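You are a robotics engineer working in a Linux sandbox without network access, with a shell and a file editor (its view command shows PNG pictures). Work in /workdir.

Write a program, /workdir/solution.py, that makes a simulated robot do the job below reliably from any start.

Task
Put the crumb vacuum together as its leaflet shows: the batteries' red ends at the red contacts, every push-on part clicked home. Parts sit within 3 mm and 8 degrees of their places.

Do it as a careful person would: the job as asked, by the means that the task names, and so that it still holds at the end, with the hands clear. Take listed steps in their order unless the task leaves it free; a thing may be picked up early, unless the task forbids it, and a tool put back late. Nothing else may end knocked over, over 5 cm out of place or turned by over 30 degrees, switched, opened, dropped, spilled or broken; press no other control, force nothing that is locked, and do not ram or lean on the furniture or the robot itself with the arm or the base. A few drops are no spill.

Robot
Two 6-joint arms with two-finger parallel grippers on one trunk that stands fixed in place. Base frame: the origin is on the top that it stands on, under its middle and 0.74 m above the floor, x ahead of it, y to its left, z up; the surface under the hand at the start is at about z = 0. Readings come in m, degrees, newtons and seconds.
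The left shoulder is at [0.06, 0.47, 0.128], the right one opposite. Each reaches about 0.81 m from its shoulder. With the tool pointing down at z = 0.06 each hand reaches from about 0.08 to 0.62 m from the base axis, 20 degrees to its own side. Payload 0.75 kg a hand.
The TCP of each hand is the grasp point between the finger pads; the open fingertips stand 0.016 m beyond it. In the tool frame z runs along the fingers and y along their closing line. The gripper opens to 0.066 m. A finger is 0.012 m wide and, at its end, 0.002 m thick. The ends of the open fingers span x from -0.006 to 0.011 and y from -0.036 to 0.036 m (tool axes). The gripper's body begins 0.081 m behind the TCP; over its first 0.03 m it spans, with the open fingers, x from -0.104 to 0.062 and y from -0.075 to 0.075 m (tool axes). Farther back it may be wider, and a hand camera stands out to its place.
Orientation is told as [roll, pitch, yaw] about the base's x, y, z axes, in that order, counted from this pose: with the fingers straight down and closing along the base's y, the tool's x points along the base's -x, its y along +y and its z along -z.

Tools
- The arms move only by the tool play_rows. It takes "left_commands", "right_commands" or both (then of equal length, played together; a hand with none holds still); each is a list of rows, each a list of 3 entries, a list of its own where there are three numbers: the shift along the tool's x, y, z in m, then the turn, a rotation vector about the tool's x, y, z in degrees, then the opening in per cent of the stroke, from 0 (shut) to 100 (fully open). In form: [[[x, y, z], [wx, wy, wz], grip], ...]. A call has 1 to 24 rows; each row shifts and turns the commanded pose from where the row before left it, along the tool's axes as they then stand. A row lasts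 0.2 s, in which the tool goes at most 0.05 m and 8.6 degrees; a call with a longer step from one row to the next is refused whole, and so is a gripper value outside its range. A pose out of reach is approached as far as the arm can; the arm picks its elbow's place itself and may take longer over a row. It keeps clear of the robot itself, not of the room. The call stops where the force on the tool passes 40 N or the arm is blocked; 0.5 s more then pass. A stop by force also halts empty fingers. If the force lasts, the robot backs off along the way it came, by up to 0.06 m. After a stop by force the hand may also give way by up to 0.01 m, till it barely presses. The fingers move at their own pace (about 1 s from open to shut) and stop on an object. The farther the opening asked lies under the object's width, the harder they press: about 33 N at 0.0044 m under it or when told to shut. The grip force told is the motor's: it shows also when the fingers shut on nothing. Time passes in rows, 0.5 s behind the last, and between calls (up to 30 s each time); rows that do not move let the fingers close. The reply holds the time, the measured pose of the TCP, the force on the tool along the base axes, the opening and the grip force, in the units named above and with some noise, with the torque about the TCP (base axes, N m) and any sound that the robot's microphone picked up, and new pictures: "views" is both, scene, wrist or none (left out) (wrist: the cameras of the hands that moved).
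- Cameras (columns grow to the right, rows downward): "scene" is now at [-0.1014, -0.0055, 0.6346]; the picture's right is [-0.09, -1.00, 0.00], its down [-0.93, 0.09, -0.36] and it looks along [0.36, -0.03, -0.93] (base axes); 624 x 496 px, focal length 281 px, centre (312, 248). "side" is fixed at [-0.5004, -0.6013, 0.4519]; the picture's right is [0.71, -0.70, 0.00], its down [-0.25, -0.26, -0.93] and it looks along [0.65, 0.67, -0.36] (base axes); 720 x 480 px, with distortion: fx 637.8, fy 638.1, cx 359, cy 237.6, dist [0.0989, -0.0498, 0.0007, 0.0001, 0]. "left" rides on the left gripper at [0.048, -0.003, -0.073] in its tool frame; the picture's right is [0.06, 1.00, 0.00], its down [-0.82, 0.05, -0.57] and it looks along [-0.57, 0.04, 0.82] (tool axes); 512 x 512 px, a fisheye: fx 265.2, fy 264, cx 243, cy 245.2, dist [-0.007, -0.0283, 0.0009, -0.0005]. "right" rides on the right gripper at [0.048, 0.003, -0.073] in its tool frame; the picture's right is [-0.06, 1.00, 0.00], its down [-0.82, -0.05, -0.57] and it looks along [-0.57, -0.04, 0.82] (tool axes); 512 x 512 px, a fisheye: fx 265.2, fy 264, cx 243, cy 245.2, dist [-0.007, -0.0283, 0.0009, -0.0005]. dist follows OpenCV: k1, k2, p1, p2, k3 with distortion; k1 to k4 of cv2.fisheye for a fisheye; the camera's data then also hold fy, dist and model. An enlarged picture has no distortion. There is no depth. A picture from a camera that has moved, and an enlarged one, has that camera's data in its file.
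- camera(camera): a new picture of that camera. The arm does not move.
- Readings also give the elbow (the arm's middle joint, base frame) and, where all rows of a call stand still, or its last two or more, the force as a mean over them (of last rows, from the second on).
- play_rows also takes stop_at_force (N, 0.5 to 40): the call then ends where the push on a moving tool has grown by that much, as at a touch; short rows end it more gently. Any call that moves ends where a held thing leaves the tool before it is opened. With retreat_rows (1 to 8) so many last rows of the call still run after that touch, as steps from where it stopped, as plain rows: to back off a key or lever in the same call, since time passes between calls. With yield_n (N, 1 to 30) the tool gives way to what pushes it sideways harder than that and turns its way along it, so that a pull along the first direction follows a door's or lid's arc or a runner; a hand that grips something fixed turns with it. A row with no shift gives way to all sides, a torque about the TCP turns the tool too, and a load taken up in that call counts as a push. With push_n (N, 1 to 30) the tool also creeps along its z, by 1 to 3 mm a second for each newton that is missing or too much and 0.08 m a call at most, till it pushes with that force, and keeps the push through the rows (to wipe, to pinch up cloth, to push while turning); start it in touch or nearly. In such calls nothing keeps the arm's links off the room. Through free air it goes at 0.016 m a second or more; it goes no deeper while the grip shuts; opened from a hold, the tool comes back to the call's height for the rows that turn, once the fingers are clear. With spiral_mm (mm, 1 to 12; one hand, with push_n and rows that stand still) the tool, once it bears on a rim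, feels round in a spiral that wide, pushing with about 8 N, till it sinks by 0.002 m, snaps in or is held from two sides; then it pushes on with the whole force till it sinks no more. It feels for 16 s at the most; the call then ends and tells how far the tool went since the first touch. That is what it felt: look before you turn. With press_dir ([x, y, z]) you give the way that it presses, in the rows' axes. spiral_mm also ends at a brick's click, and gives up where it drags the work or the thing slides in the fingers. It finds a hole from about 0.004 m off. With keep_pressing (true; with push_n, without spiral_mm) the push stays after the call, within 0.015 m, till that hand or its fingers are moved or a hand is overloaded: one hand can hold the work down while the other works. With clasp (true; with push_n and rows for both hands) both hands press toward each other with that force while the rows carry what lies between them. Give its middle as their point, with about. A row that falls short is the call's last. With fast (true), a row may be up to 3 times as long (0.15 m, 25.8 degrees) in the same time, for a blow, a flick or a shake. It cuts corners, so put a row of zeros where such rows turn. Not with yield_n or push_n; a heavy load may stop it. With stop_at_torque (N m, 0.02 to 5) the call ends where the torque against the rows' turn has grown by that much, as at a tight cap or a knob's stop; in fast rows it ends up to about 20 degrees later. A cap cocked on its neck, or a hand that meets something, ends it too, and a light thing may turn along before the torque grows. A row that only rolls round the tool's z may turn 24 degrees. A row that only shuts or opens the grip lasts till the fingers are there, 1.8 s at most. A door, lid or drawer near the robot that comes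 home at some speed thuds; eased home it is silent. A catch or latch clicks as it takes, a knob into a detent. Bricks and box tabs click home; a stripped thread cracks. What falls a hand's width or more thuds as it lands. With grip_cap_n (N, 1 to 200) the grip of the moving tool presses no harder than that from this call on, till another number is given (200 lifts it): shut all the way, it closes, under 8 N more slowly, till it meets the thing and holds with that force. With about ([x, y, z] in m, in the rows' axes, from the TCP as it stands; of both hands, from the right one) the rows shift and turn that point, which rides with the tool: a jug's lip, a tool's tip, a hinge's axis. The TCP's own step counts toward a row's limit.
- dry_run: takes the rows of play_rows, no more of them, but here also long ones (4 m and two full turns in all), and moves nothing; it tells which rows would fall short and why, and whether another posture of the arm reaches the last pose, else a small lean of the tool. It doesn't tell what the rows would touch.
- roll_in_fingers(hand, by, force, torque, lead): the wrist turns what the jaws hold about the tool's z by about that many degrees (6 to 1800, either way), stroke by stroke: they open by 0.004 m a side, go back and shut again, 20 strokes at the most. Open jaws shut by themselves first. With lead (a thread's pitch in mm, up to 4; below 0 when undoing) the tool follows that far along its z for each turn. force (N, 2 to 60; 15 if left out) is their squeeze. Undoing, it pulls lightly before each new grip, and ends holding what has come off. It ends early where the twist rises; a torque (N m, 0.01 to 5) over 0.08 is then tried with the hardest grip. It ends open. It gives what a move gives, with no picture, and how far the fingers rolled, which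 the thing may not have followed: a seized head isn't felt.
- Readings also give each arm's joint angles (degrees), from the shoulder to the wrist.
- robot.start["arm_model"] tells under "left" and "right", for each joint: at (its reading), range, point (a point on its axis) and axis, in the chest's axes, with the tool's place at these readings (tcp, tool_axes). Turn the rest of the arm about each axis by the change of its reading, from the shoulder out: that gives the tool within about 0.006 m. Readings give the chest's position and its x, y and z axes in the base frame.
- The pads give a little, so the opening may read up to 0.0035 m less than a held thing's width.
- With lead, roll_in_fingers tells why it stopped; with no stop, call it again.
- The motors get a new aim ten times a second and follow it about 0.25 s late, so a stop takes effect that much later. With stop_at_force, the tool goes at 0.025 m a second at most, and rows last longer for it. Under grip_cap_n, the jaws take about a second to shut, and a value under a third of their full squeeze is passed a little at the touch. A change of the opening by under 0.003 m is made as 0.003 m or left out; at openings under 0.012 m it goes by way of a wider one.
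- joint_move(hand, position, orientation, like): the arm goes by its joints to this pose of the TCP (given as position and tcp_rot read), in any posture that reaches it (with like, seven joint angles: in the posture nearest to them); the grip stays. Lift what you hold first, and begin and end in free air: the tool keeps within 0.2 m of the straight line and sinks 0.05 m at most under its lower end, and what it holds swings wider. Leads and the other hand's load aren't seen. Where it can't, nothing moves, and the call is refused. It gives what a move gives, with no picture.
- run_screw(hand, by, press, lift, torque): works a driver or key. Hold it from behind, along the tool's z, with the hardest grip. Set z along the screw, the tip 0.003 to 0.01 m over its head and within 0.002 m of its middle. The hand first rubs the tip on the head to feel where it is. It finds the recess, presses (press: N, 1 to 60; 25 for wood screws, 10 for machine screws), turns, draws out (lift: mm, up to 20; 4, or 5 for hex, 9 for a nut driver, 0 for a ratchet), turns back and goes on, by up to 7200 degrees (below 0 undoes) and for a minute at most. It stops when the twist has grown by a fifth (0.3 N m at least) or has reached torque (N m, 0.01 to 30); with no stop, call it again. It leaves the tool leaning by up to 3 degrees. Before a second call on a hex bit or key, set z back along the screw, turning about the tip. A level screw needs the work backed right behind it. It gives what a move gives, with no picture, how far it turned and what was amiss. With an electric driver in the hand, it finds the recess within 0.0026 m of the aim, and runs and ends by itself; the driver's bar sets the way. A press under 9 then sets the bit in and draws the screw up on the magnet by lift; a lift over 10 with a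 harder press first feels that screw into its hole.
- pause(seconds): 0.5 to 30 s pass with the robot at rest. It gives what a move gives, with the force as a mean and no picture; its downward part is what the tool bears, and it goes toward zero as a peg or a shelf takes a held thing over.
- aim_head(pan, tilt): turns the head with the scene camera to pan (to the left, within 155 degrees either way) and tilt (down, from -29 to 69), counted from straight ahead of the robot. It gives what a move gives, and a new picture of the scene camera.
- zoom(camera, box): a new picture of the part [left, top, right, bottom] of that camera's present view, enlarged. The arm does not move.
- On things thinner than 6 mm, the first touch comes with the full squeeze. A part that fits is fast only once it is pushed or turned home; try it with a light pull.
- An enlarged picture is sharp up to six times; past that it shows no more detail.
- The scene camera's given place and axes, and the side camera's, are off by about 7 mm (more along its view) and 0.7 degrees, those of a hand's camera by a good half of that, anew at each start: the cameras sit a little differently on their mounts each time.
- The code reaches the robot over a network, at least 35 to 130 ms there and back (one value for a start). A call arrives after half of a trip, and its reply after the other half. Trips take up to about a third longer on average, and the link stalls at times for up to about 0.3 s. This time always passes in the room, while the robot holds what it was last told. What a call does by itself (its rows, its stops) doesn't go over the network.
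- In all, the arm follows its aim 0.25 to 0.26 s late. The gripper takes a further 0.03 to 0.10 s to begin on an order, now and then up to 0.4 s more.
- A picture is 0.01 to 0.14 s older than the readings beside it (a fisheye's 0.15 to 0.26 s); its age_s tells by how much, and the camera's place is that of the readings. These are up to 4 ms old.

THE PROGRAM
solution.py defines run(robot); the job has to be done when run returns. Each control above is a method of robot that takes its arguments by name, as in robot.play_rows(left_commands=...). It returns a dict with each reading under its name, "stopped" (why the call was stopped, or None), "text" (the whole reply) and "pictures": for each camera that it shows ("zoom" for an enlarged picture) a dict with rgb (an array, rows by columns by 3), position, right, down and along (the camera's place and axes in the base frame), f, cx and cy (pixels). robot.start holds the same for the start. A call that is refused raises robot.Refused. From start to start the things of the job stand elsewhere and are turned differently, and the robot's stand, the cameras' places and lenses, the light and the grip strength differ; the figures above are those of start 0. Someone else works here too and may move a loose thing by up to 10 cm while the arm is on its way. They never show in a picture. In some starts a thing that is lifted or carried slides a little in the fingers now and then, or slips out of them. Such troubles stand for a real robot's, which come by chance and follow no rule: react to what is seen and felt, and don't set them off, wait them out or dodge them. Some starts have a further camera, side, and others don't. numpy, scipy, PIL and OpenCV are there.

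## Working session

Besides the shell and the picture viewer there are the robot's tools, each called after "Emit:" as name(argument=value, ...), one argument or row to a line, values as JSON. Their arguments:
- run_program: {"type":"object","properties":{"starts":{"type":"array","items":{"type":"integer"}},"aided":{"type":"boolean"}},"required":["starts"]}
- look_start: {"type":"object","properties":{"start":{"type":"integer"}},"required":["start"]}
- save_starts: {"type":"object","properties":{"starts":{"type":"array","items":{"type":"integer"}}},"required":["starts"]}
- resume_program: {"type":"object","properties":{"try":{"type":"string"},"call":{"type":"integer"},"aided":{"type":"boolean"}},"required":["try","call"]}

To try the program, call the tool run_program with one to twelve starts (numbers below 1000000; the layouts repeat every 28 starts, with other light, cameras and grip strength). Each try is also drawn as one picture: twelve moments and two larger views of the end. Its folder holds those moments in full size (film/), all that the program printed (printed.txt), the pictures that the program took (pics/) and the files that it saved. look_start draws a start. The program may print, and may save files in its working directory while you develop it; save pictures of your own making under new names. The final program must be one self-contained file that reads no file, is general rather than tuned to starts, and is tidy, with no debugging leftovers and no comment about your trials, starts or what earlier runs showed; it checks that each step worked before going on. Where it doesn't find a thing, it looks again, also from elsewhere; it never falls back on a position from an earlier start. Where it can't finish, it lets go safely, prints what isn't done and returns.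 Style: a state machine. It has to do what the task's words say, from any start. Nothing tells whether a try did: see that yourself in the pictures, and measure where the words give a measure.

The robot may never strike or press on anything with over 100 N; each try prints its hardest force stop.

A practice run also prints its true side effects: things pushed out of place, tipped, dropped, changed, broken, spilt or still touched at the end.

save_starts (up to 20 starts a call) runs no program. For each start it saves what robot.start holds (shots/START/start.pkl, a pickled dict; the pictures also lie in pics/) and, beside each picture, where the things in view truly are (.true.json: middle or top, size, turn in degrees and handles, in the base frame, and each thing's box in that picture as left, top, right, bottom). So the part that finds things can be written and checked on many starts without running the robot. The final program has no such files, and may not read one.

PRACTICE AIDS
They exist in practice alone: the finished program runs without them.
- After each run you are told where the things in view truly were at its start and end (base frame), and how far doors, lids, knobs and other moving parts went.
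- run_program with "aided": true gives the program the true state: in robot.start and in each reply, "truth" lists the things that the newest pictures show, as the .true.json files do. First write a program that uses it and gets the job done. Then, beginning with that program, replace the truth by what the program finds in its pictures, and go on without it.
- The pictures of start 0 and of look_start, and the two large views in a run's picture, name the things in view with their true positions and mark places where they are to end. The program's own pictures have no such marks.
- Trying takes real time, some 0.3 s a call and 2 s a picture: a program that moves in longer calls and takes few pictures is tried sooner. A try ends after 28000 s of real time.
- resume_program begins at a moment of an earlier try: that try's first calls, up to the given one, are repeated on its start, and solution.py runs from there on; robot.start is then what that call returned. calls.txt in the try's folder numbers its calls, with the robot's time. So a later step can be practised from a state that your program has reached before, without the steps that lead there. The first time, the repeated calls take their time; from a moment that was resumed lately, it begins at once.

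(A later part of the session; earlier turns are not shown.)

View /workdir/v/a.png

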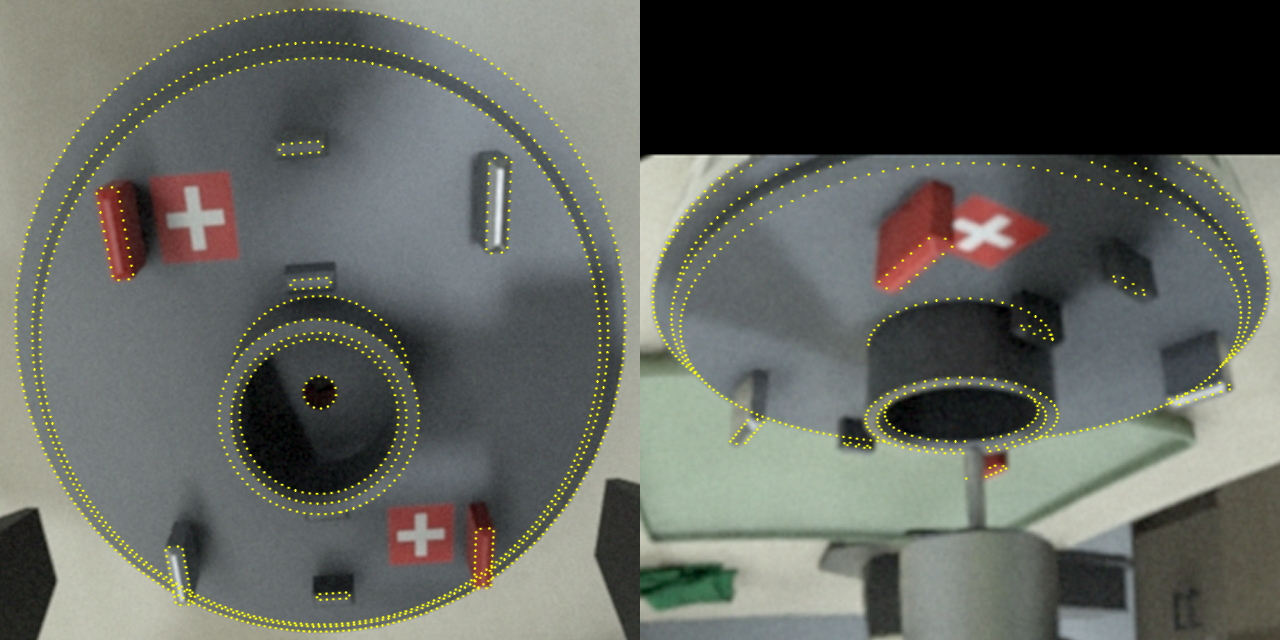

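```bash
cd /workdir && ls && wc -l src/*.py dev/*.py && cat build.sh && cat src/a_geom.py src/b_view.py
```

```text
__pycache__
build.sh
dev
grid.py
mont.py
moved.py
pics
resume.py
runs
shots
show.py
solution.py
src
start0
tt.py
tt2.py
v
   118 src/a_geom.py
   101 src/b_view.py
   264 src/c_model.py
    61 src/d_parts.py
   354 src/e_arm.py
   110 src/f_scene.py
    56 src/g_steps.py
   319 src/h_job.py
    54 dev/base.py
    53 dev/bundle.py
    23 dev/e1.py
    27 dev/e2.py
    33 dev/e3.py
    94 dev/e4.py
    35 dev/e5.py
    52 dev/fing.py
    12 dev/fits.py
    95 dev/hooks.py
    38 dev/hough.py
     6 dev/jl.py
    30 dev/lib.py
    23 dev/t1.py
    16 dev/t10.py
    12 dev/t11.py
    11 dev/t12.py
     8 dev/t13.py
    25 dev/t14.py
    21 dev/t15.py
     5 dev/t16.py
    10 dev/t17.py
    21 dev/t18.py
    12 dev/t19.py
    24 dev/t2.py
     8 dev/t20.py
    26 dev/t21.py
    16 dev/t3.py
    15 dev/t30.py
     5 dev/t31.py
    16 dev/t32.py
     7 dev/t33.py
    12 dev/t34.py
    12 dev/t35.py
    24 dev/t36.py
    17 dev/t4.py
    33 dev/t5.py
    20 dev/t6.py
    27 dev/t7.py
     8 dev/t8.py
    20 dev/t9.py
    23 dev/x1.py
    11 dev/x2.py
    21 dev/x3.py
     6 dev/x4.py
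  2450 total
#!/bin/bash
# build.sh [final | python lines for the dev build]
cd /workdir
if [ "$1" = final ]; then cat src/*.py | grep -v '#DEV$' > solution.py
else { cat src/*.py dev/hooks.py; echo "STOP=99"; printf '%s\n' "$@"; } > solution.py; fi
python3 -m py_compile solution.py && wc -l solution.py
"""Puts the crumb vacuum together as its leaflet shows.

Parts are found by fitting edge models to camera pictures.  The head camera says
roughly where a part is; the hand cameras measure it against the fingers.  All
lengths are in metres and all poses are 4 x 4 matrices in the base frame.
"""
import copy

import cv2
import numpy as np
from scipy.spatial.transform import Rotation

MM = 0.001
UP = np.array([0.0, 0.0, 1.0])
TOOL_DOWN = np.diag([-1.0, 1.0, -1.0])


# ---------------------------------------------------------------- geometry

def unit(v):
    v = np.asarray(v, float)
    return v / np.maximum(np.linalg.norm(v, axis=-1, keepdims=True), 1e-12)


def pose(rotation=np.eye(3), position=(0, 0, 0)):
    T = np.eye(4)
    T[:3, :3], T[:3, 3] = rotation, position
    return T


def inverse(T):
    return pose(T[:3, :3].T, -T[:3, :3].T @ T[:3, 3])


def apply(T, points):
    return np.asarray(points, float) @ T[:3, :3].T + T[:3, 3]


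def shift(x=0.0, y=0.0, z=0.0):
    return pose(position=(x, y, z))


def moved(T, offset):
    return pose(T[:3, :3], T[:3, 3] + offset)


def rotation_by(vector):
    """The rotation matrix of a rotation vector in radians."""
    return cv2.Rodrigues(np.asarray(vector, float))[0]


def rotation_vector(R):
    return Rotation.from_matrix(R).as_rotvec()


def nearest_rotation(M):
    u, _, vt = np.linalg.svd(M)
    return u @ vt


def turn(axis, degrees):
    return rotation_by(unit(axis) * np.radians(degrees))


def turn_onto(a, b):
    """The smallest rotation that takes direction a to direction b."""
    axis = np.cross(unit(a), unit(b))
    if np.linalg.norm(axis) < 1e-9:
        return np.eye(3) if np.dot(a, b) > 0 else turn(np.cross(a, [0.6, 0.8, 0.1]), 180)
    return turn(axis, angle_between(a, b))


def angle_between(a, b):
    return np.degrees(np.arccos(np.clip(unit(a) @ unit(b), -1, 1)))


def heading(v):
    return np.degrees(np.arctan2(v[1], v[0]))


def bearing(degrees):
    return turn(UP, degrees)[:, 0]


def wrap(degrees, period=360):
    return (degrees + period / 2) % period - period / 2


def flat(v):
    return np.array([v[0], v[1], 0.0])


def upright(position, yaw=0.0):
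    return pose(turn(UP, yaw), position)


def lying(position, yaw):
    """The pose of a turned part whose axis lies level and points along yaw."""
    return pose(turn(UP, yaw) @ turn([0, 1, 0], 90), position)


def tilt_of(T):
    return angle_between(T[:3, 2], UP)


def apart(a, b):
    """The level distance between two points."""
    return float(np.hypot(a[0] - b[0], a[1] - b[1]))


def from_rpy(rpy):
    return Rotation.from_euler('xyz', rpy, degrees=True).as_matrix() @ TOOL_DOWN


def to_rpy(R):
    return Rotation.from_matrix(R @ TOOL_DOWN).as_euler('xyz', degrees=True)


# ---------------------------------------------------------------- pictures

def camera_pose(picture):
    axes = np.column_stack([picture['right'], picture['down'], picture['along']])
    return pose(nearest_rotation(axes), picture['position'])


def colour_change(step):
    """The size of a difference in tone; a change of hue counts more than one of brightness."""
    grey = step.mean(-1)
    return np.sqrt(grey ** 2 + 3 * ((step - grey[..., None]) ** 2).mean(-1))


class View:
    """A picture with the lens of its camera, taken from the pose T."""

    def __init__(self, picture, T):
        self.rgb, self.T = picture['rgb'], T
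        self.height, self.width = self.rgb.shape[:2]
        self.f = np.array([picture['f'], picture.get('fy', picture['f'])])
        self.c = np.array([picture['cx'], picture['cy']])
        self.fisheye = picture['dist'] if picture.get('model') == 'fisheye' else None
        self.colour = cv2.GaussianBlur(self.rgb.astype(np.float32), (0, 0), 0.7)
        self.tone = np.log(self.colour + 25)
        self.grain = 1.5 * float(np.median(np.abs(np.diff(self.tone[::4].mean(2), axis=1))))
        self.hidden = np.zeros((self.height, self.width), np.uint8)
        if self.fisheye is not None:
            self.hidden[:] = 1
            cv2.circle(self.hidden, tuple(int(c) for c in self.c), int(self.f[0] * 1.03), 0, -1)
        self.layers = {}

    @property
    def eye(self):
        return self.T[:3, 3]

    def bend(self, theta):
        k, t2 = self.fisheye, theta * theta
        return theta * (1 + t2 * (k[0] + t2 * (k[1] + t2 * (k[2] + t2 * k[3]))))

    def project(self, points):
        p = (np.asarray(points, float) - self.eye) @ self.T[:3, :3]
        if self.fisheye is None:
            return p[..., :2] / np.maximum(p[..., 2:], 1e-3) * self.f + self.c
        r = np.maximum(np.linalg.norm(p[..., :2], axis=-1, keepdims=True), 1e-12)
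        return p[..., :2] / r * self.bend(np.minimum(np.arctan2(r, p[..., 2:]), 1.4)) * self.f + self.c

    def rays(self, pixels):
        q = (np.asarray(pixels, float) - self.c) / self.f
        z = np.ones(q.shape[:-1] + (1,))
        if self.fisheye is not None:
            r = np.maximum(np.linalg.norm(q, axis=-1, keepdims=True), 1e-12)
            theta = r
            for _ in range(8):
                theta = np.minimum(theta + r - self.bend(theta), 1.4)
            q, z = q / r * np.sin(theta), np.cos(theta)
        return unit(np.concatenate([q, z], -1)) @ self.T[:3, :3].T

    def pixels_per_metre(self, point):
        side = unit(np.cross(point - self.eye, self.T[:3, 1] + 0.01))
        return max(np.linalg.norm(self.project(point + side * MM) - self.project(point)) / MM, 100)

    def shows(self, pixels, margin=2):
        u, v = pixels[..., 0], pixels[..., 1]
        inside = (u > margin) & (u < self.width - 1 - margin) & (v > margin) & (v < self.height - 1 - margin)
        rows = np.clip(v, 0, self.height - 1).astype(int)
        return inside & (self.hidden[rows, np.clip(u, 0, self.width - 1).astype(int)] == 0)

    def hide(self, corners):
        """Marks the convex body with these corners as standing in the way."""
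        share = np.linspace(0, 1, 9)[:, None, None, None]
        pixels = self.project((corners[:, None] * share + corners * (1 - share)).reshape(-1, 3))
        outline = cv2.convexHull(np.clip(pixels, -20000, 20000).astype(np.int32))
        cv2.fillConvexPoly(self.hidden, outline, 1)
        cv2.polylines(self.hidden, [outline], True, 1, 5)

    def sample(self, image, pixels):
        """The image's values at pixel positions of any array shape."""
        points = np.asarray(pixels, np.float32).reshape(-1, 2)
        grid = np.resize(points, (-(-len(points) // 1024), 1024, 2))
        values = cv2.remap(image, grid, None, cv2.INTER_LINEAR, borderMode=cv2.BORDER_REPLICATE)
        return values.reshape(-1, *image.shape[2:])[:len(points)].reshape(pixels.shape[:-1] + image.shape[2:])

    def contrast(self, pixels, normals):
        """How strongly the colour changes across a line through each pixel."""
        return colour_change(self.sample(self.tone, pixels + normals * 0.75)
                             - self.sample(self.tone, pixels - normals * 0.75))

    def edge_layers(self, shrink):
        """For eight directions, where the shrunken picture has an edge that faces that way."""
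        if shrink not in self.layers:
            size = (self.width // shrink, self.height // shrink)
            whole = np.s_[:size[1] * shrink, :size[0] * shrink]
            tone = cv2.resize(self.tone[whole], size, interpolation=cv2.INTER_AREA)
            free = cv2.resize(self.hidden[whole], size, interpolation=cv2.INTER_NEAREST) == 0
            dy, dx = np.gradient(tone, axis=(0, 1))
            change = np.array([colour_change(dx * float(np.cos(a)) + dy * float(np.sin(a)))
                               for a in np.arange(8) * np.pi / 8])
            self.layers[shrink] = np.tanh((change - np.roll(change, 4, 0)) / 0.05) * free
        return self.layers[shrink]
```

```bash
cd /workdir && cat src/c_model.py src/d_parts.py
```

```text
# ---------------------------------------------------------------- edge models

class Shape:
    """A turned body with some blocks on it, given in millimetres.

    outline: (radius, height) corners of the section; rings: the circular edges that show;
    sides: (radius, from, to) of the cylinders whose flanks show; blocks: (middle, half size);
    lines: (from, to) of further straight edges, which repeat every period degrees round the axis.
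    """

    def __init__(self, outline, rings, sides=(), blocks=(), lines=(), period=0):
        corners = np.array(outline, float).reshape(-1, 2) * MM
        self.faces = np.stack([corners, np.roll(corners, -1, 0)], 1)
        self.rings = np.array(rings, float).reshape(-1, 2) * MM
        self.sides = np.array(sides, float).reshape(-1, 3) * MM
        self.blocks = np.array(blocks, float).reshape(-1, 2, 3) * MM
        self.lines = np.array(lines, float).reshape(-1, 2, 3) * MM
        self.period, self.stretch = period, np.ones(3)
        self.radius, self.top = corners.max(0)
        self.bottom = corners[:, 1].min()
        self.middle = (self.top + self.bottom) / 2 * UP
        self.size = np.hypot(self.radius, self.top - self.middle[2])
        self.turned = Shape(outline, rings, sides) if period else self

    def squashed(self, share):
        """The same shape pressed to this share of its width along its y."""
        shape = copy.copy(self)
        shape.stretch, shape.turned = np.array([1, share, 1]), shape
        return shape

    def surface(self, spacing=3 * MM):
        """Points all over the body."""
        lines = [*self.lines, *(edge for block in self.blocks for edge in top_edges(*block))]
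        points = [along_lines(lines, spacing)[0]] if lines else []
        for r, z in np.vstack([self.faces[:, 0], along_lines(self.faces, spacing)[0]]):
            points.append(circle(r, z, int(2 * np.pi * r / spacing) + 1))
        return np.concatenate(points)

    def edges(self, eye, spacing):
        """Points on the edges and the edges' directions there, for a camera at eye."""
        eye, points, tangents, lines = eye / self.stretch, [], [], list(self.lines)
        for r, z in self.rings:
            points.append(circle(r, z, max(8, int(2 * np.pi * r / spacing))))
            tangents.append(unit(np.cross(UP, points[-1])))
        for r, low, high in self.sides:
            if np.hypot(*eye[:2]) > 1.5 * r:
                for sign in (-1, 1):
                    out = bearing(heading(eye) + sign * np.degrees(np.arccos(r / np.hypot(*eye[:2])))) * r
                    lines.append((out + low * UP, out + high * UP))
        if lines:
            p, t = along_lines(lines, spacing)
            points.append(p)
            tangents.append(t)
        return np.concatenate(points) * self.stretch, np.concatenate(tangents) * self.stretch

    def covers(self, points, eye, gap=1.0 * MM):
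        """Which of the points this body hides from a camera at eye."""
        points, d = points / self.stretch, unit((eye - points) / self.stretch)
        with np.errstate(all='ignore'):
            (r0, z0), (r1, z1) = self.faces[:, 0].T[..., None], self.faces[:, 1].T[..., None]
            pp, pd, dd = (points[:, :2] ** 2).sum(1), (points[:, :2] * d[:, :2]).sum(1), (d[:, :2] ** 2).sum(1)
            t = (z0 - points[:, 2]) / d[:, 2]
            r = np.sqrt(pp + 2 * t * pd + t * t * dd)
            hit = ((z0 == z1) & (t > gap) & ((r - r0) * (r - r1) < 0)).any(0)
            slope = (r1 - r0) / (z1 - z0)
            base, rate = r0 + slope * (points[:, 2] - z0), slope * d[:, 2]
            a, b, c = dd - rate ** 2, pd - base * rate, pp - base ** 2
            for sign in (-1, 1):
                t = (-b + sign * np.sqrt(b * b - a * c)) / a
                z = points[:, 2] + t * d[:, 2]
                hit |= ((t > gap) & ((z - z0) * (z - z1) < 0)).any(0)
            for middle, half in self.blocks:
                ends = np.sort([(middle - half - points) / d, (middle + half - points) / d], 0)
                hit |= ends[1].min(1) > np.maximum(ends[0].max(1), 0) + gap / 2
        return hit


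class Assembly(Shape):
    """Shapes on one axis, given as (shape, pose), taken as one body."""

    def __init__(self, members):
        top = max(T[2, 3] + (shape.top if tilt_of(T) < 45 else shape.radius) for shape, T in members)
        super().__init__([(0, 0), (max(shape.radius for shape, _ in members) / MM, top / MM)], rings=[])
        self.members = members
        for shape, T in members:
            if shape.period:
                self.period, self.lines = shape.period, apply(T, shape.lines)
                self.turned = Assembly([(s.turned, T) for s, T in members if tilt_of(T) < 45])

    def edges(self, eye, spacing):
        found = [(T, *shape.edges(apply(inverse(T), eye), spacing)) for shape, T in self.members]
        return (np.concatenate([apply(T, points) for T, points, _ in found]),
                np.concatenate([tangents @ T[:3, :3].T for T, _, tangents in found]))

    def covers(self, points, eye):
        hit = np.zeros(len(points), bool)
        for shape, T in self.members[::-1]:
            hit[~hit] = shape.covers(apply(inverse(T), points[~hit]), apply(inverse(T), eye))
        return hit


def circle(radius, height, count=12):
    angles = np.linspace(0, 2 * np.pi, count, endpoint=False)
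    return np.column_stack([radius * np.cos(angles), radius * np.sin(angles), np.full(count, height)])


def top_edges(middle, half):
    corners = [np.add(middle, np.multiply(half, s)) for s in ((1, 1, 1), (-1, 1, 1), (-1, -1, 1), (1, -1, 1))]
    return list(zip(corners, corners[1:] + corners[:1]))


def along_lines(lines, spacing):
    """Points spread over straight lines, and the lines' directions there."""
    points, tangents = [], []
    for a, b in lines:
        n = max(1, int(np.linalg.norm(b - a) / spacing))
        points.append(a + (np.arange(n)[:, None] + 0.5) / n * (b - a))
        tangents.append(np.tile(unit(b - a), (n, 1)))
    return np.concatenate(points), np.concatenate(tangents)


def unhidden(view, points, covers):
    """Which of the points the view shows past the covers, a list of (shape, pose)."""
    seen = view.shows(view.project(points))
    for shape, place in covers:
        back = inverse(place)
        seen[seen] = ~shape.covers(apply(back, points[seen]), apply(back, view.eye))
    return seen


def visible_edges(view, shape, T, covers=(), spacing=4.0):
    """Those edge points of the shape, in its own frame, that the view can show."""
    step = max(spacing / view.pixels_per_metre(apply(T, shape.middle)), 0.5 * MM)
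    points, tangents = shape.edges(apply(inverse(T), view.eye), step)
    seen = unhidden(view, apply(T, points), [(shape, T), *covers])
    return points[seen], tangents[seen]


def drawn(view, T, points, tangents):
    """Where edge points fall in the picture, and the edges' normals there."""
    pixels = view.project(apply(T, points))
    along = unit(view.project(apply(T, points + tangents * 0.1 * MM)) - pixels)
    return pixels, along[..., ::-1] * [1, -1]


def nearest_edges(view, pixels, normals, reach):
    """For each pixel, the way along its normal to the likeliest edge, and that edge's strength."""
    coarse = max(1.0, reach / 4)
    steps = np.arange(-np.ceil(reach / coarse) - 1, np.ceil(reach / coarse) + 1.1, 0.5) * coarse
    line = pixels[:, None] + steps[:, None] * normals[:, None]
    along = normals[:, None, ::-1] * [1.3, -1.3] * coarse
    c = sum(view.contrast(line + k * along, normals[:, None] * coarse) for k in (-1, 0, 1)) / 3
    left, mid, right = c[:, :-2], c[:, 1:-1], c[:, 2:]
    strength = np.tanh(np.maximum(mid - view.grain, 0) / (0.06 * coarse))
    score = (mid >= left) * (mid > right) * strength * np.exp(-0.5 * (steps[1:-1] / (0.6 * reach)) ** 2)
    rows, k = np.arange(len(pixels)), score.argmax(1)
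    a, b, c = left[rows, k], mid[rows, k], right[rows, k]
    way = steps[1:-1][k] + 0.25 * coarse * np.clip((a - c) / np.minimum(a - 2 * b + c, -1e-9), -1, 1)
    return way, strength[rows, k] * (score[rows, k] > 0)


class Fit:
    """A pose found by fitting: the share of the model's edges that the picture bears out, their
    number, and what the picture tells of the pose (the inverse of its covariance)."""

    def __init__(self, T, support=0.0, count=0, information=np.zeros((6, 6))):
        self.T, self.support, self.count, self.information = T, support, count, information


def fit(view, shape, start, slack, covers=(), reach=1.5 * MM, prior=None):
    """Moves the shape from the pose start till its edges lie on the picture's.

    slack: how far the pose may lie from prior (or start): (x, y, z) in mm along the view's
    reference axes, then tilt and spin in degrees, across and about the shape's own axis.
    """
    T, prior = start.copy(), start if prior is None else prior
    sigma = np.concatenate([np.array(slack[:3]) * MM, np.radians([slack[3], slack[3], slack[4]])]) + 1e-7
    scale = view.pixels_per_metre(apply(T, shape.middle))
    fine = max(2.0, 0.3 * MM * scale)
    for span in np.geomspace(max(reach * scale, 1.5 * fine), fine, 6):
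        points, tangents = visible_edges(view, shape, T, covers, max(4.0, span))
        if len(points) < 10:
            return Fit(T)
        pixels, normals = drawn(view, T, points, tangents)
        way, strength = nearest_edges(view, pixels, normals, span)
        goal = pixels + way[:, None] * normals
        world = apply(T, points)
        slope = np.stack([((view.project(world + e * 1e-5) - pixels) * normals).sum(1) for e in np.eye(3)], 1) / 1e-5
        J = np.hstack([slope, np.cross(points, slope @ T[:3, :3])])
        for width in (0.6, 0.45, 0.35, 0.3):
            miss = ((goal - view.project(apply(T, points))) * normals).sum(1)
            Jw = J.T * strength / (1 + (miss / (width * span)) ** 2) ** 2 / fine ** 2
            off = np.concatenate([prior[:3, 3] - T[:3, 3], rotation_vector(T[:3, :3].T @ prior[:3, :3])])
            step = np.linalg.solve(Jw @ J + np.diag(sigma ** -2), Jw @ miss + off / sigma ** 2)
            T = pose(T[:3, :3] @ rotation_by(step[3:]), T[:3, 3] + step[:3])
    return Fit(T, float(np.mean(strength * np.exp(-0.5 * (miss / (0.4 * fine)) ** 2))), len(points), Jw @ J)


def spun(view, shape, T, covers=()):
    """T turned about the shape's axis till its straight edges match the picture best."""
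    points, tangents = along_lines(shape.lines, 2 * MM)
    blur = max(1.0, 0.4 * MM * view.pixels_per_metre(T[:3, 3]))

    def match(turned):
        pixels, normals = drawn(view, turned, points, tangents)
        change = view.contrast(pixels, normals * blur) - view.contrast(pixels, normals[:, ::-1] * [blur, -blur])
        return np.sum(np.tanh(change / 0.1) * unhidden(view, apply(turned, points), covers))

    return max((T @ upright((0, 0, 0), angle) for angle in np.arange(0, shape.period, 1.5)), key=match)


def slide(view, shape, start, radius, covers=()):
    """Slides the shape's edges over the picture, up to radius from start.  Gives the two best
    matches as (score, pose); a pose keeps its height where the camera looks down on it."""
    middle = apply(start, shape.middle)
    scale = view.pixels_per_metre(middle)
    shrink = int(np.clip(min(shape.size / 30, radius / 12) * scale, 1, 5))
    points, tangents = visible_edges(view, shape, start, covers, 2.5 * shrink)
    if len(points) < 10:
        return []
    chosen = np.linspace(0, len(points) - 1, min(len(points), 120)).astype(int)
    pixels, normals = drawn(view, start, points[chosen], tangents[chosen])
    layers = view.edge_layers(shrink)
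    n = int(min(radius * scale / shrink + 1, 80))
    total = np.zeros((2 * n + 1, 2 * n + 1), np.float32)
    facing = np.round(np.arctan2(normals[:, 1], normals[:, 0]) * 8 / np.pi).astype(int) % 8
    for (u, v), k in zip(np.round((pixels + 0.5) / shrink - 0.5).astype(int) - n, facing):
        patch = layers[k, max(v, 0):v + 2 * n + 1, max(u, 0):u + 2 * n + 1]
        top, left = max(-v, 0), max(-u, 0)
        total[top:top + patch.shape[0], left:left + patch.shape[1]] += patch
    matches, sight = [], middle - view.eye
    keep = UP if abs(unit(sight)[2]) > 0.5 else unit(sight)
    for _ in range(2):
        _, score, _, at = cv2.minMaxLoc(total)
        ray = view.rays(view.project(middle) + (np.array(at) - n) * shrink)
        matches.append((score / len(pixels), moved(start, ray * (sight @ keep) / (ray @ keep) - sight)))
        cv2.circle(total, at, 4, -len(pixels), -1)
    return matches


def best_matches(view, shape, starts, radius, covers=(), keep=3, wanted=lambda T: True):
    """The few wanted poses, within radius of any of the starts, where the shape's edges match best."""
    matches = sorted((m for T in starts for m in slide(view, shape, T, radius, covers)), key=lambda m: -m[0])
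    poses = []
    for _, T in matches[:40 * keep]:
        new = all(angle_between(T[:3, 2], other[:3, 2]) > 12 or np.linalg.norm((T - other)[:3, 3]) > 2 * MM
                  for other in poses)
        if new and wanted(T):
            poses.append(T)
            if len(poses) == keep:
                break
    return poses


def search(view, shape, starts, radius, slack, covers=(), keep=5, wanted=lambda T: True):
    """The best fit of the shape, at any spin, within radius of any of the starts."""
    poses = best_matches(view, shape.turned, starts, radius, covers, keep, wanted) + starts[:wanted(starts[0])]
    fits = [fit(view, shape.turned, T, (*slack[:4], 0), covers) for T in poses]
    best = max(fits, key=lambda f: f.support, default=Fit(starts[0]))
    if shape.period and best.count:
        best = fit(view, shape, spun(view, shape, best.T, covers), (*slack[:4], 3), covers, 0.7 * MM)
    return best


# ---------------------------------------------------------------- the parts

def mirrored(points):
    return [(sx * x, sy * y, z) for x, y, z in points for sx in (-1, 1) for sy in (-1, 1)]


def spokes(count, inner, outer, height, half_width):
    return [tuple(turn(UP, 360 * k / count) @ (r, side * half_width, height) for r in (inner, outer))
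            for k in range(count) for side in (-1, 1)]


CONTACTS = [(middle, (6, 1.4, 6)) for middle in mirrored([(28, 27.4, 19.9)])]
GUIDES = [((x, 0, 17.4), (1.2, 4, 3.5)) for x in (-36.7, -19.3, 19.3, 36.7)]
BAR = ((0, 0, 7.6), (18, 3, 4.4))
RIM = top_edges((0, 0, 7), (135, 130, 7)) + top_edges((0, 0, 7), (131, 126, 7))
STAND = ((-75, -20, 13), (15, 15, 9))
CRADLES = [((-75, y, 7.5), (4, 1.5, 3.5)) for y in (30.5, 48.5, 80.5, 98.5)]

POT = Shape(
    [(7.7, 0), (49, 0), (52, 3), (52, 34), (49, 34), (49, 42), (46.4, 42), (45.4, 41), (45.4, 29), (41.8, 29),
     (41.8, 26), (48, 26), (48, 3), (11.1, 3), (11.1, 18), (7.7, 18)],
    rings=[(52, 34), (49, 34), (49, 42), (46.4, 42), (45.4, 41), (45.4, 29), (41.8, 29), (41.8, 26), (11.1, 18),
           (7.7, 18)],
    sides=[(52, 4, 33)])
VALVE = Shape(
    [(11.4, 0), (14.8, 0), (14.8, 8.8), (13.8, 10), (0, 10), (0, 7), (11.4, 7)],
    rings=[(14.8, 8.8), (14.8, 0), (13.8, 10)], sides=[(14.8, 1, 8)])
FILTER = Shape(
    [(0, 0), (44.7, 0), (44.7, 8), (39.8, 8), (39.8, 3.2), (0, 3.2)],
    rings=[(44.7, 8), (39.8, 8), (39.8, 3.2), (44.7, 0)],
    blocks=[BAR], lines=top_edges(*BAR) + top_edges((0, 0, 3.3), (18, 3, 0)), period=180)
HOUSING = Shape(
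    [(49.3, 0), (53, 0), (53, 32), (50.3, 32), (49.3, 31), (49.3, 12), (15.8, 12), (15.8, 8.6), (49.3, 8.6)],
    rings=[(53, 32), (50.3, 32), (49.3, 31), (49.3, 12), (53, 0), (15.8, 12)], sides=[(53, 1, 31)])
FAN = Shape(
    [(2.85, 0), (27.9, 0), (27.9, 3), (7.05, 3), (7.05, 17), (3.9, 17), (2.85, 16)],
    rings=[(27.9, 3), (7.05, 17), (3.9, 17), (2.85, 16), (27.9, 0)], lines=spokes(8, 10, 27, 11, 1), period=45)
DECK = Shape(
    [(2.8, 11), (45, 11), (45, 0), (48.8, 0), (48.8, 4.9), (52.8, 4.9), (52.8, 7.9), (48.9, 7.9), (48.9, 11.9),
     (47.1, 13.9), (15.6, 13.9), (15.6, 28.9), (13.7, 28.9), (12.5, 27.7), (12.5, 13.9), (2.8, 13.9)],
    rings=[(52.8, 4.9), (52.8, 7.9), (48.9, 7.9), (48.9, 11.9), (47.1, 13.9), (15.6, 28.9), (13.7, 28.9),
           (12.5, 27.7), (2.8, 13.9), (15.6, 13.9)],
    blocks=CONTACTS + GUIDES, lines=[edge for block in CONTACTS + GUIDES for edge in top_edges(*block)], period=180)
MOTOR = Shape(
    [(0, -18), (1.5, -18), (1.5, 0), (11, 0), (12, 1), (12, 25), (11, 26), (0, 26)],
    rings=[(11, 0), (12, 1), (12, 22), (12, 25), (11, 26), (1.5, -17.5)], sides=[(12, 2, 24), (1.5, -17, -1)])
BATTERY = Shape(
    [(0, -25), (7, -25), (7, 25), (0, 25)], rings=[(7, -24.6), (7, 10), (7, 24.6)], sides=[(7, -24, 24)])
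SHELL = Shape(
    [(49.3, 0), (52.8, 0), (52.8, 21.8), (20.9, 37.8), (20.9, 49.9), (12.9, 49.9), (11.9, 48.9), (11.9, 37.9),
     (0, 37.9), (0, 34), (20, 34), (49.3, 20)],
    rings=[(52.8, 21.8), (52.8, 0), (20.9, 37.8), (20.9, 49.9), (12.9, 49.9), (11.9, 48.9), (11.9, 37.9)],
    sides=[(52.8, 1, 21), (20.9, 39, 49)])
BUTTON = Shape(
    [(0, 0), (10, 0), (11.45, 1.4), (11.45, 18.5), (9.95, 20), (0, 20)],
    rings=[(11.45, 18.5), (9.95, 20), (11.45, 1.4)], sides=[(11.45, 2, 18)])
TRAYS = {'left': Shape([(0, 0), (60, 0)], rings=[], lines=RIM),
         'right': Shape([(0, 0), (60, 0)], rings=[], blocks=[STAND] + CRADLES, lines=RIM + top_edges(*STAND))}
TRAY_FLOOR = 4 * MM
```

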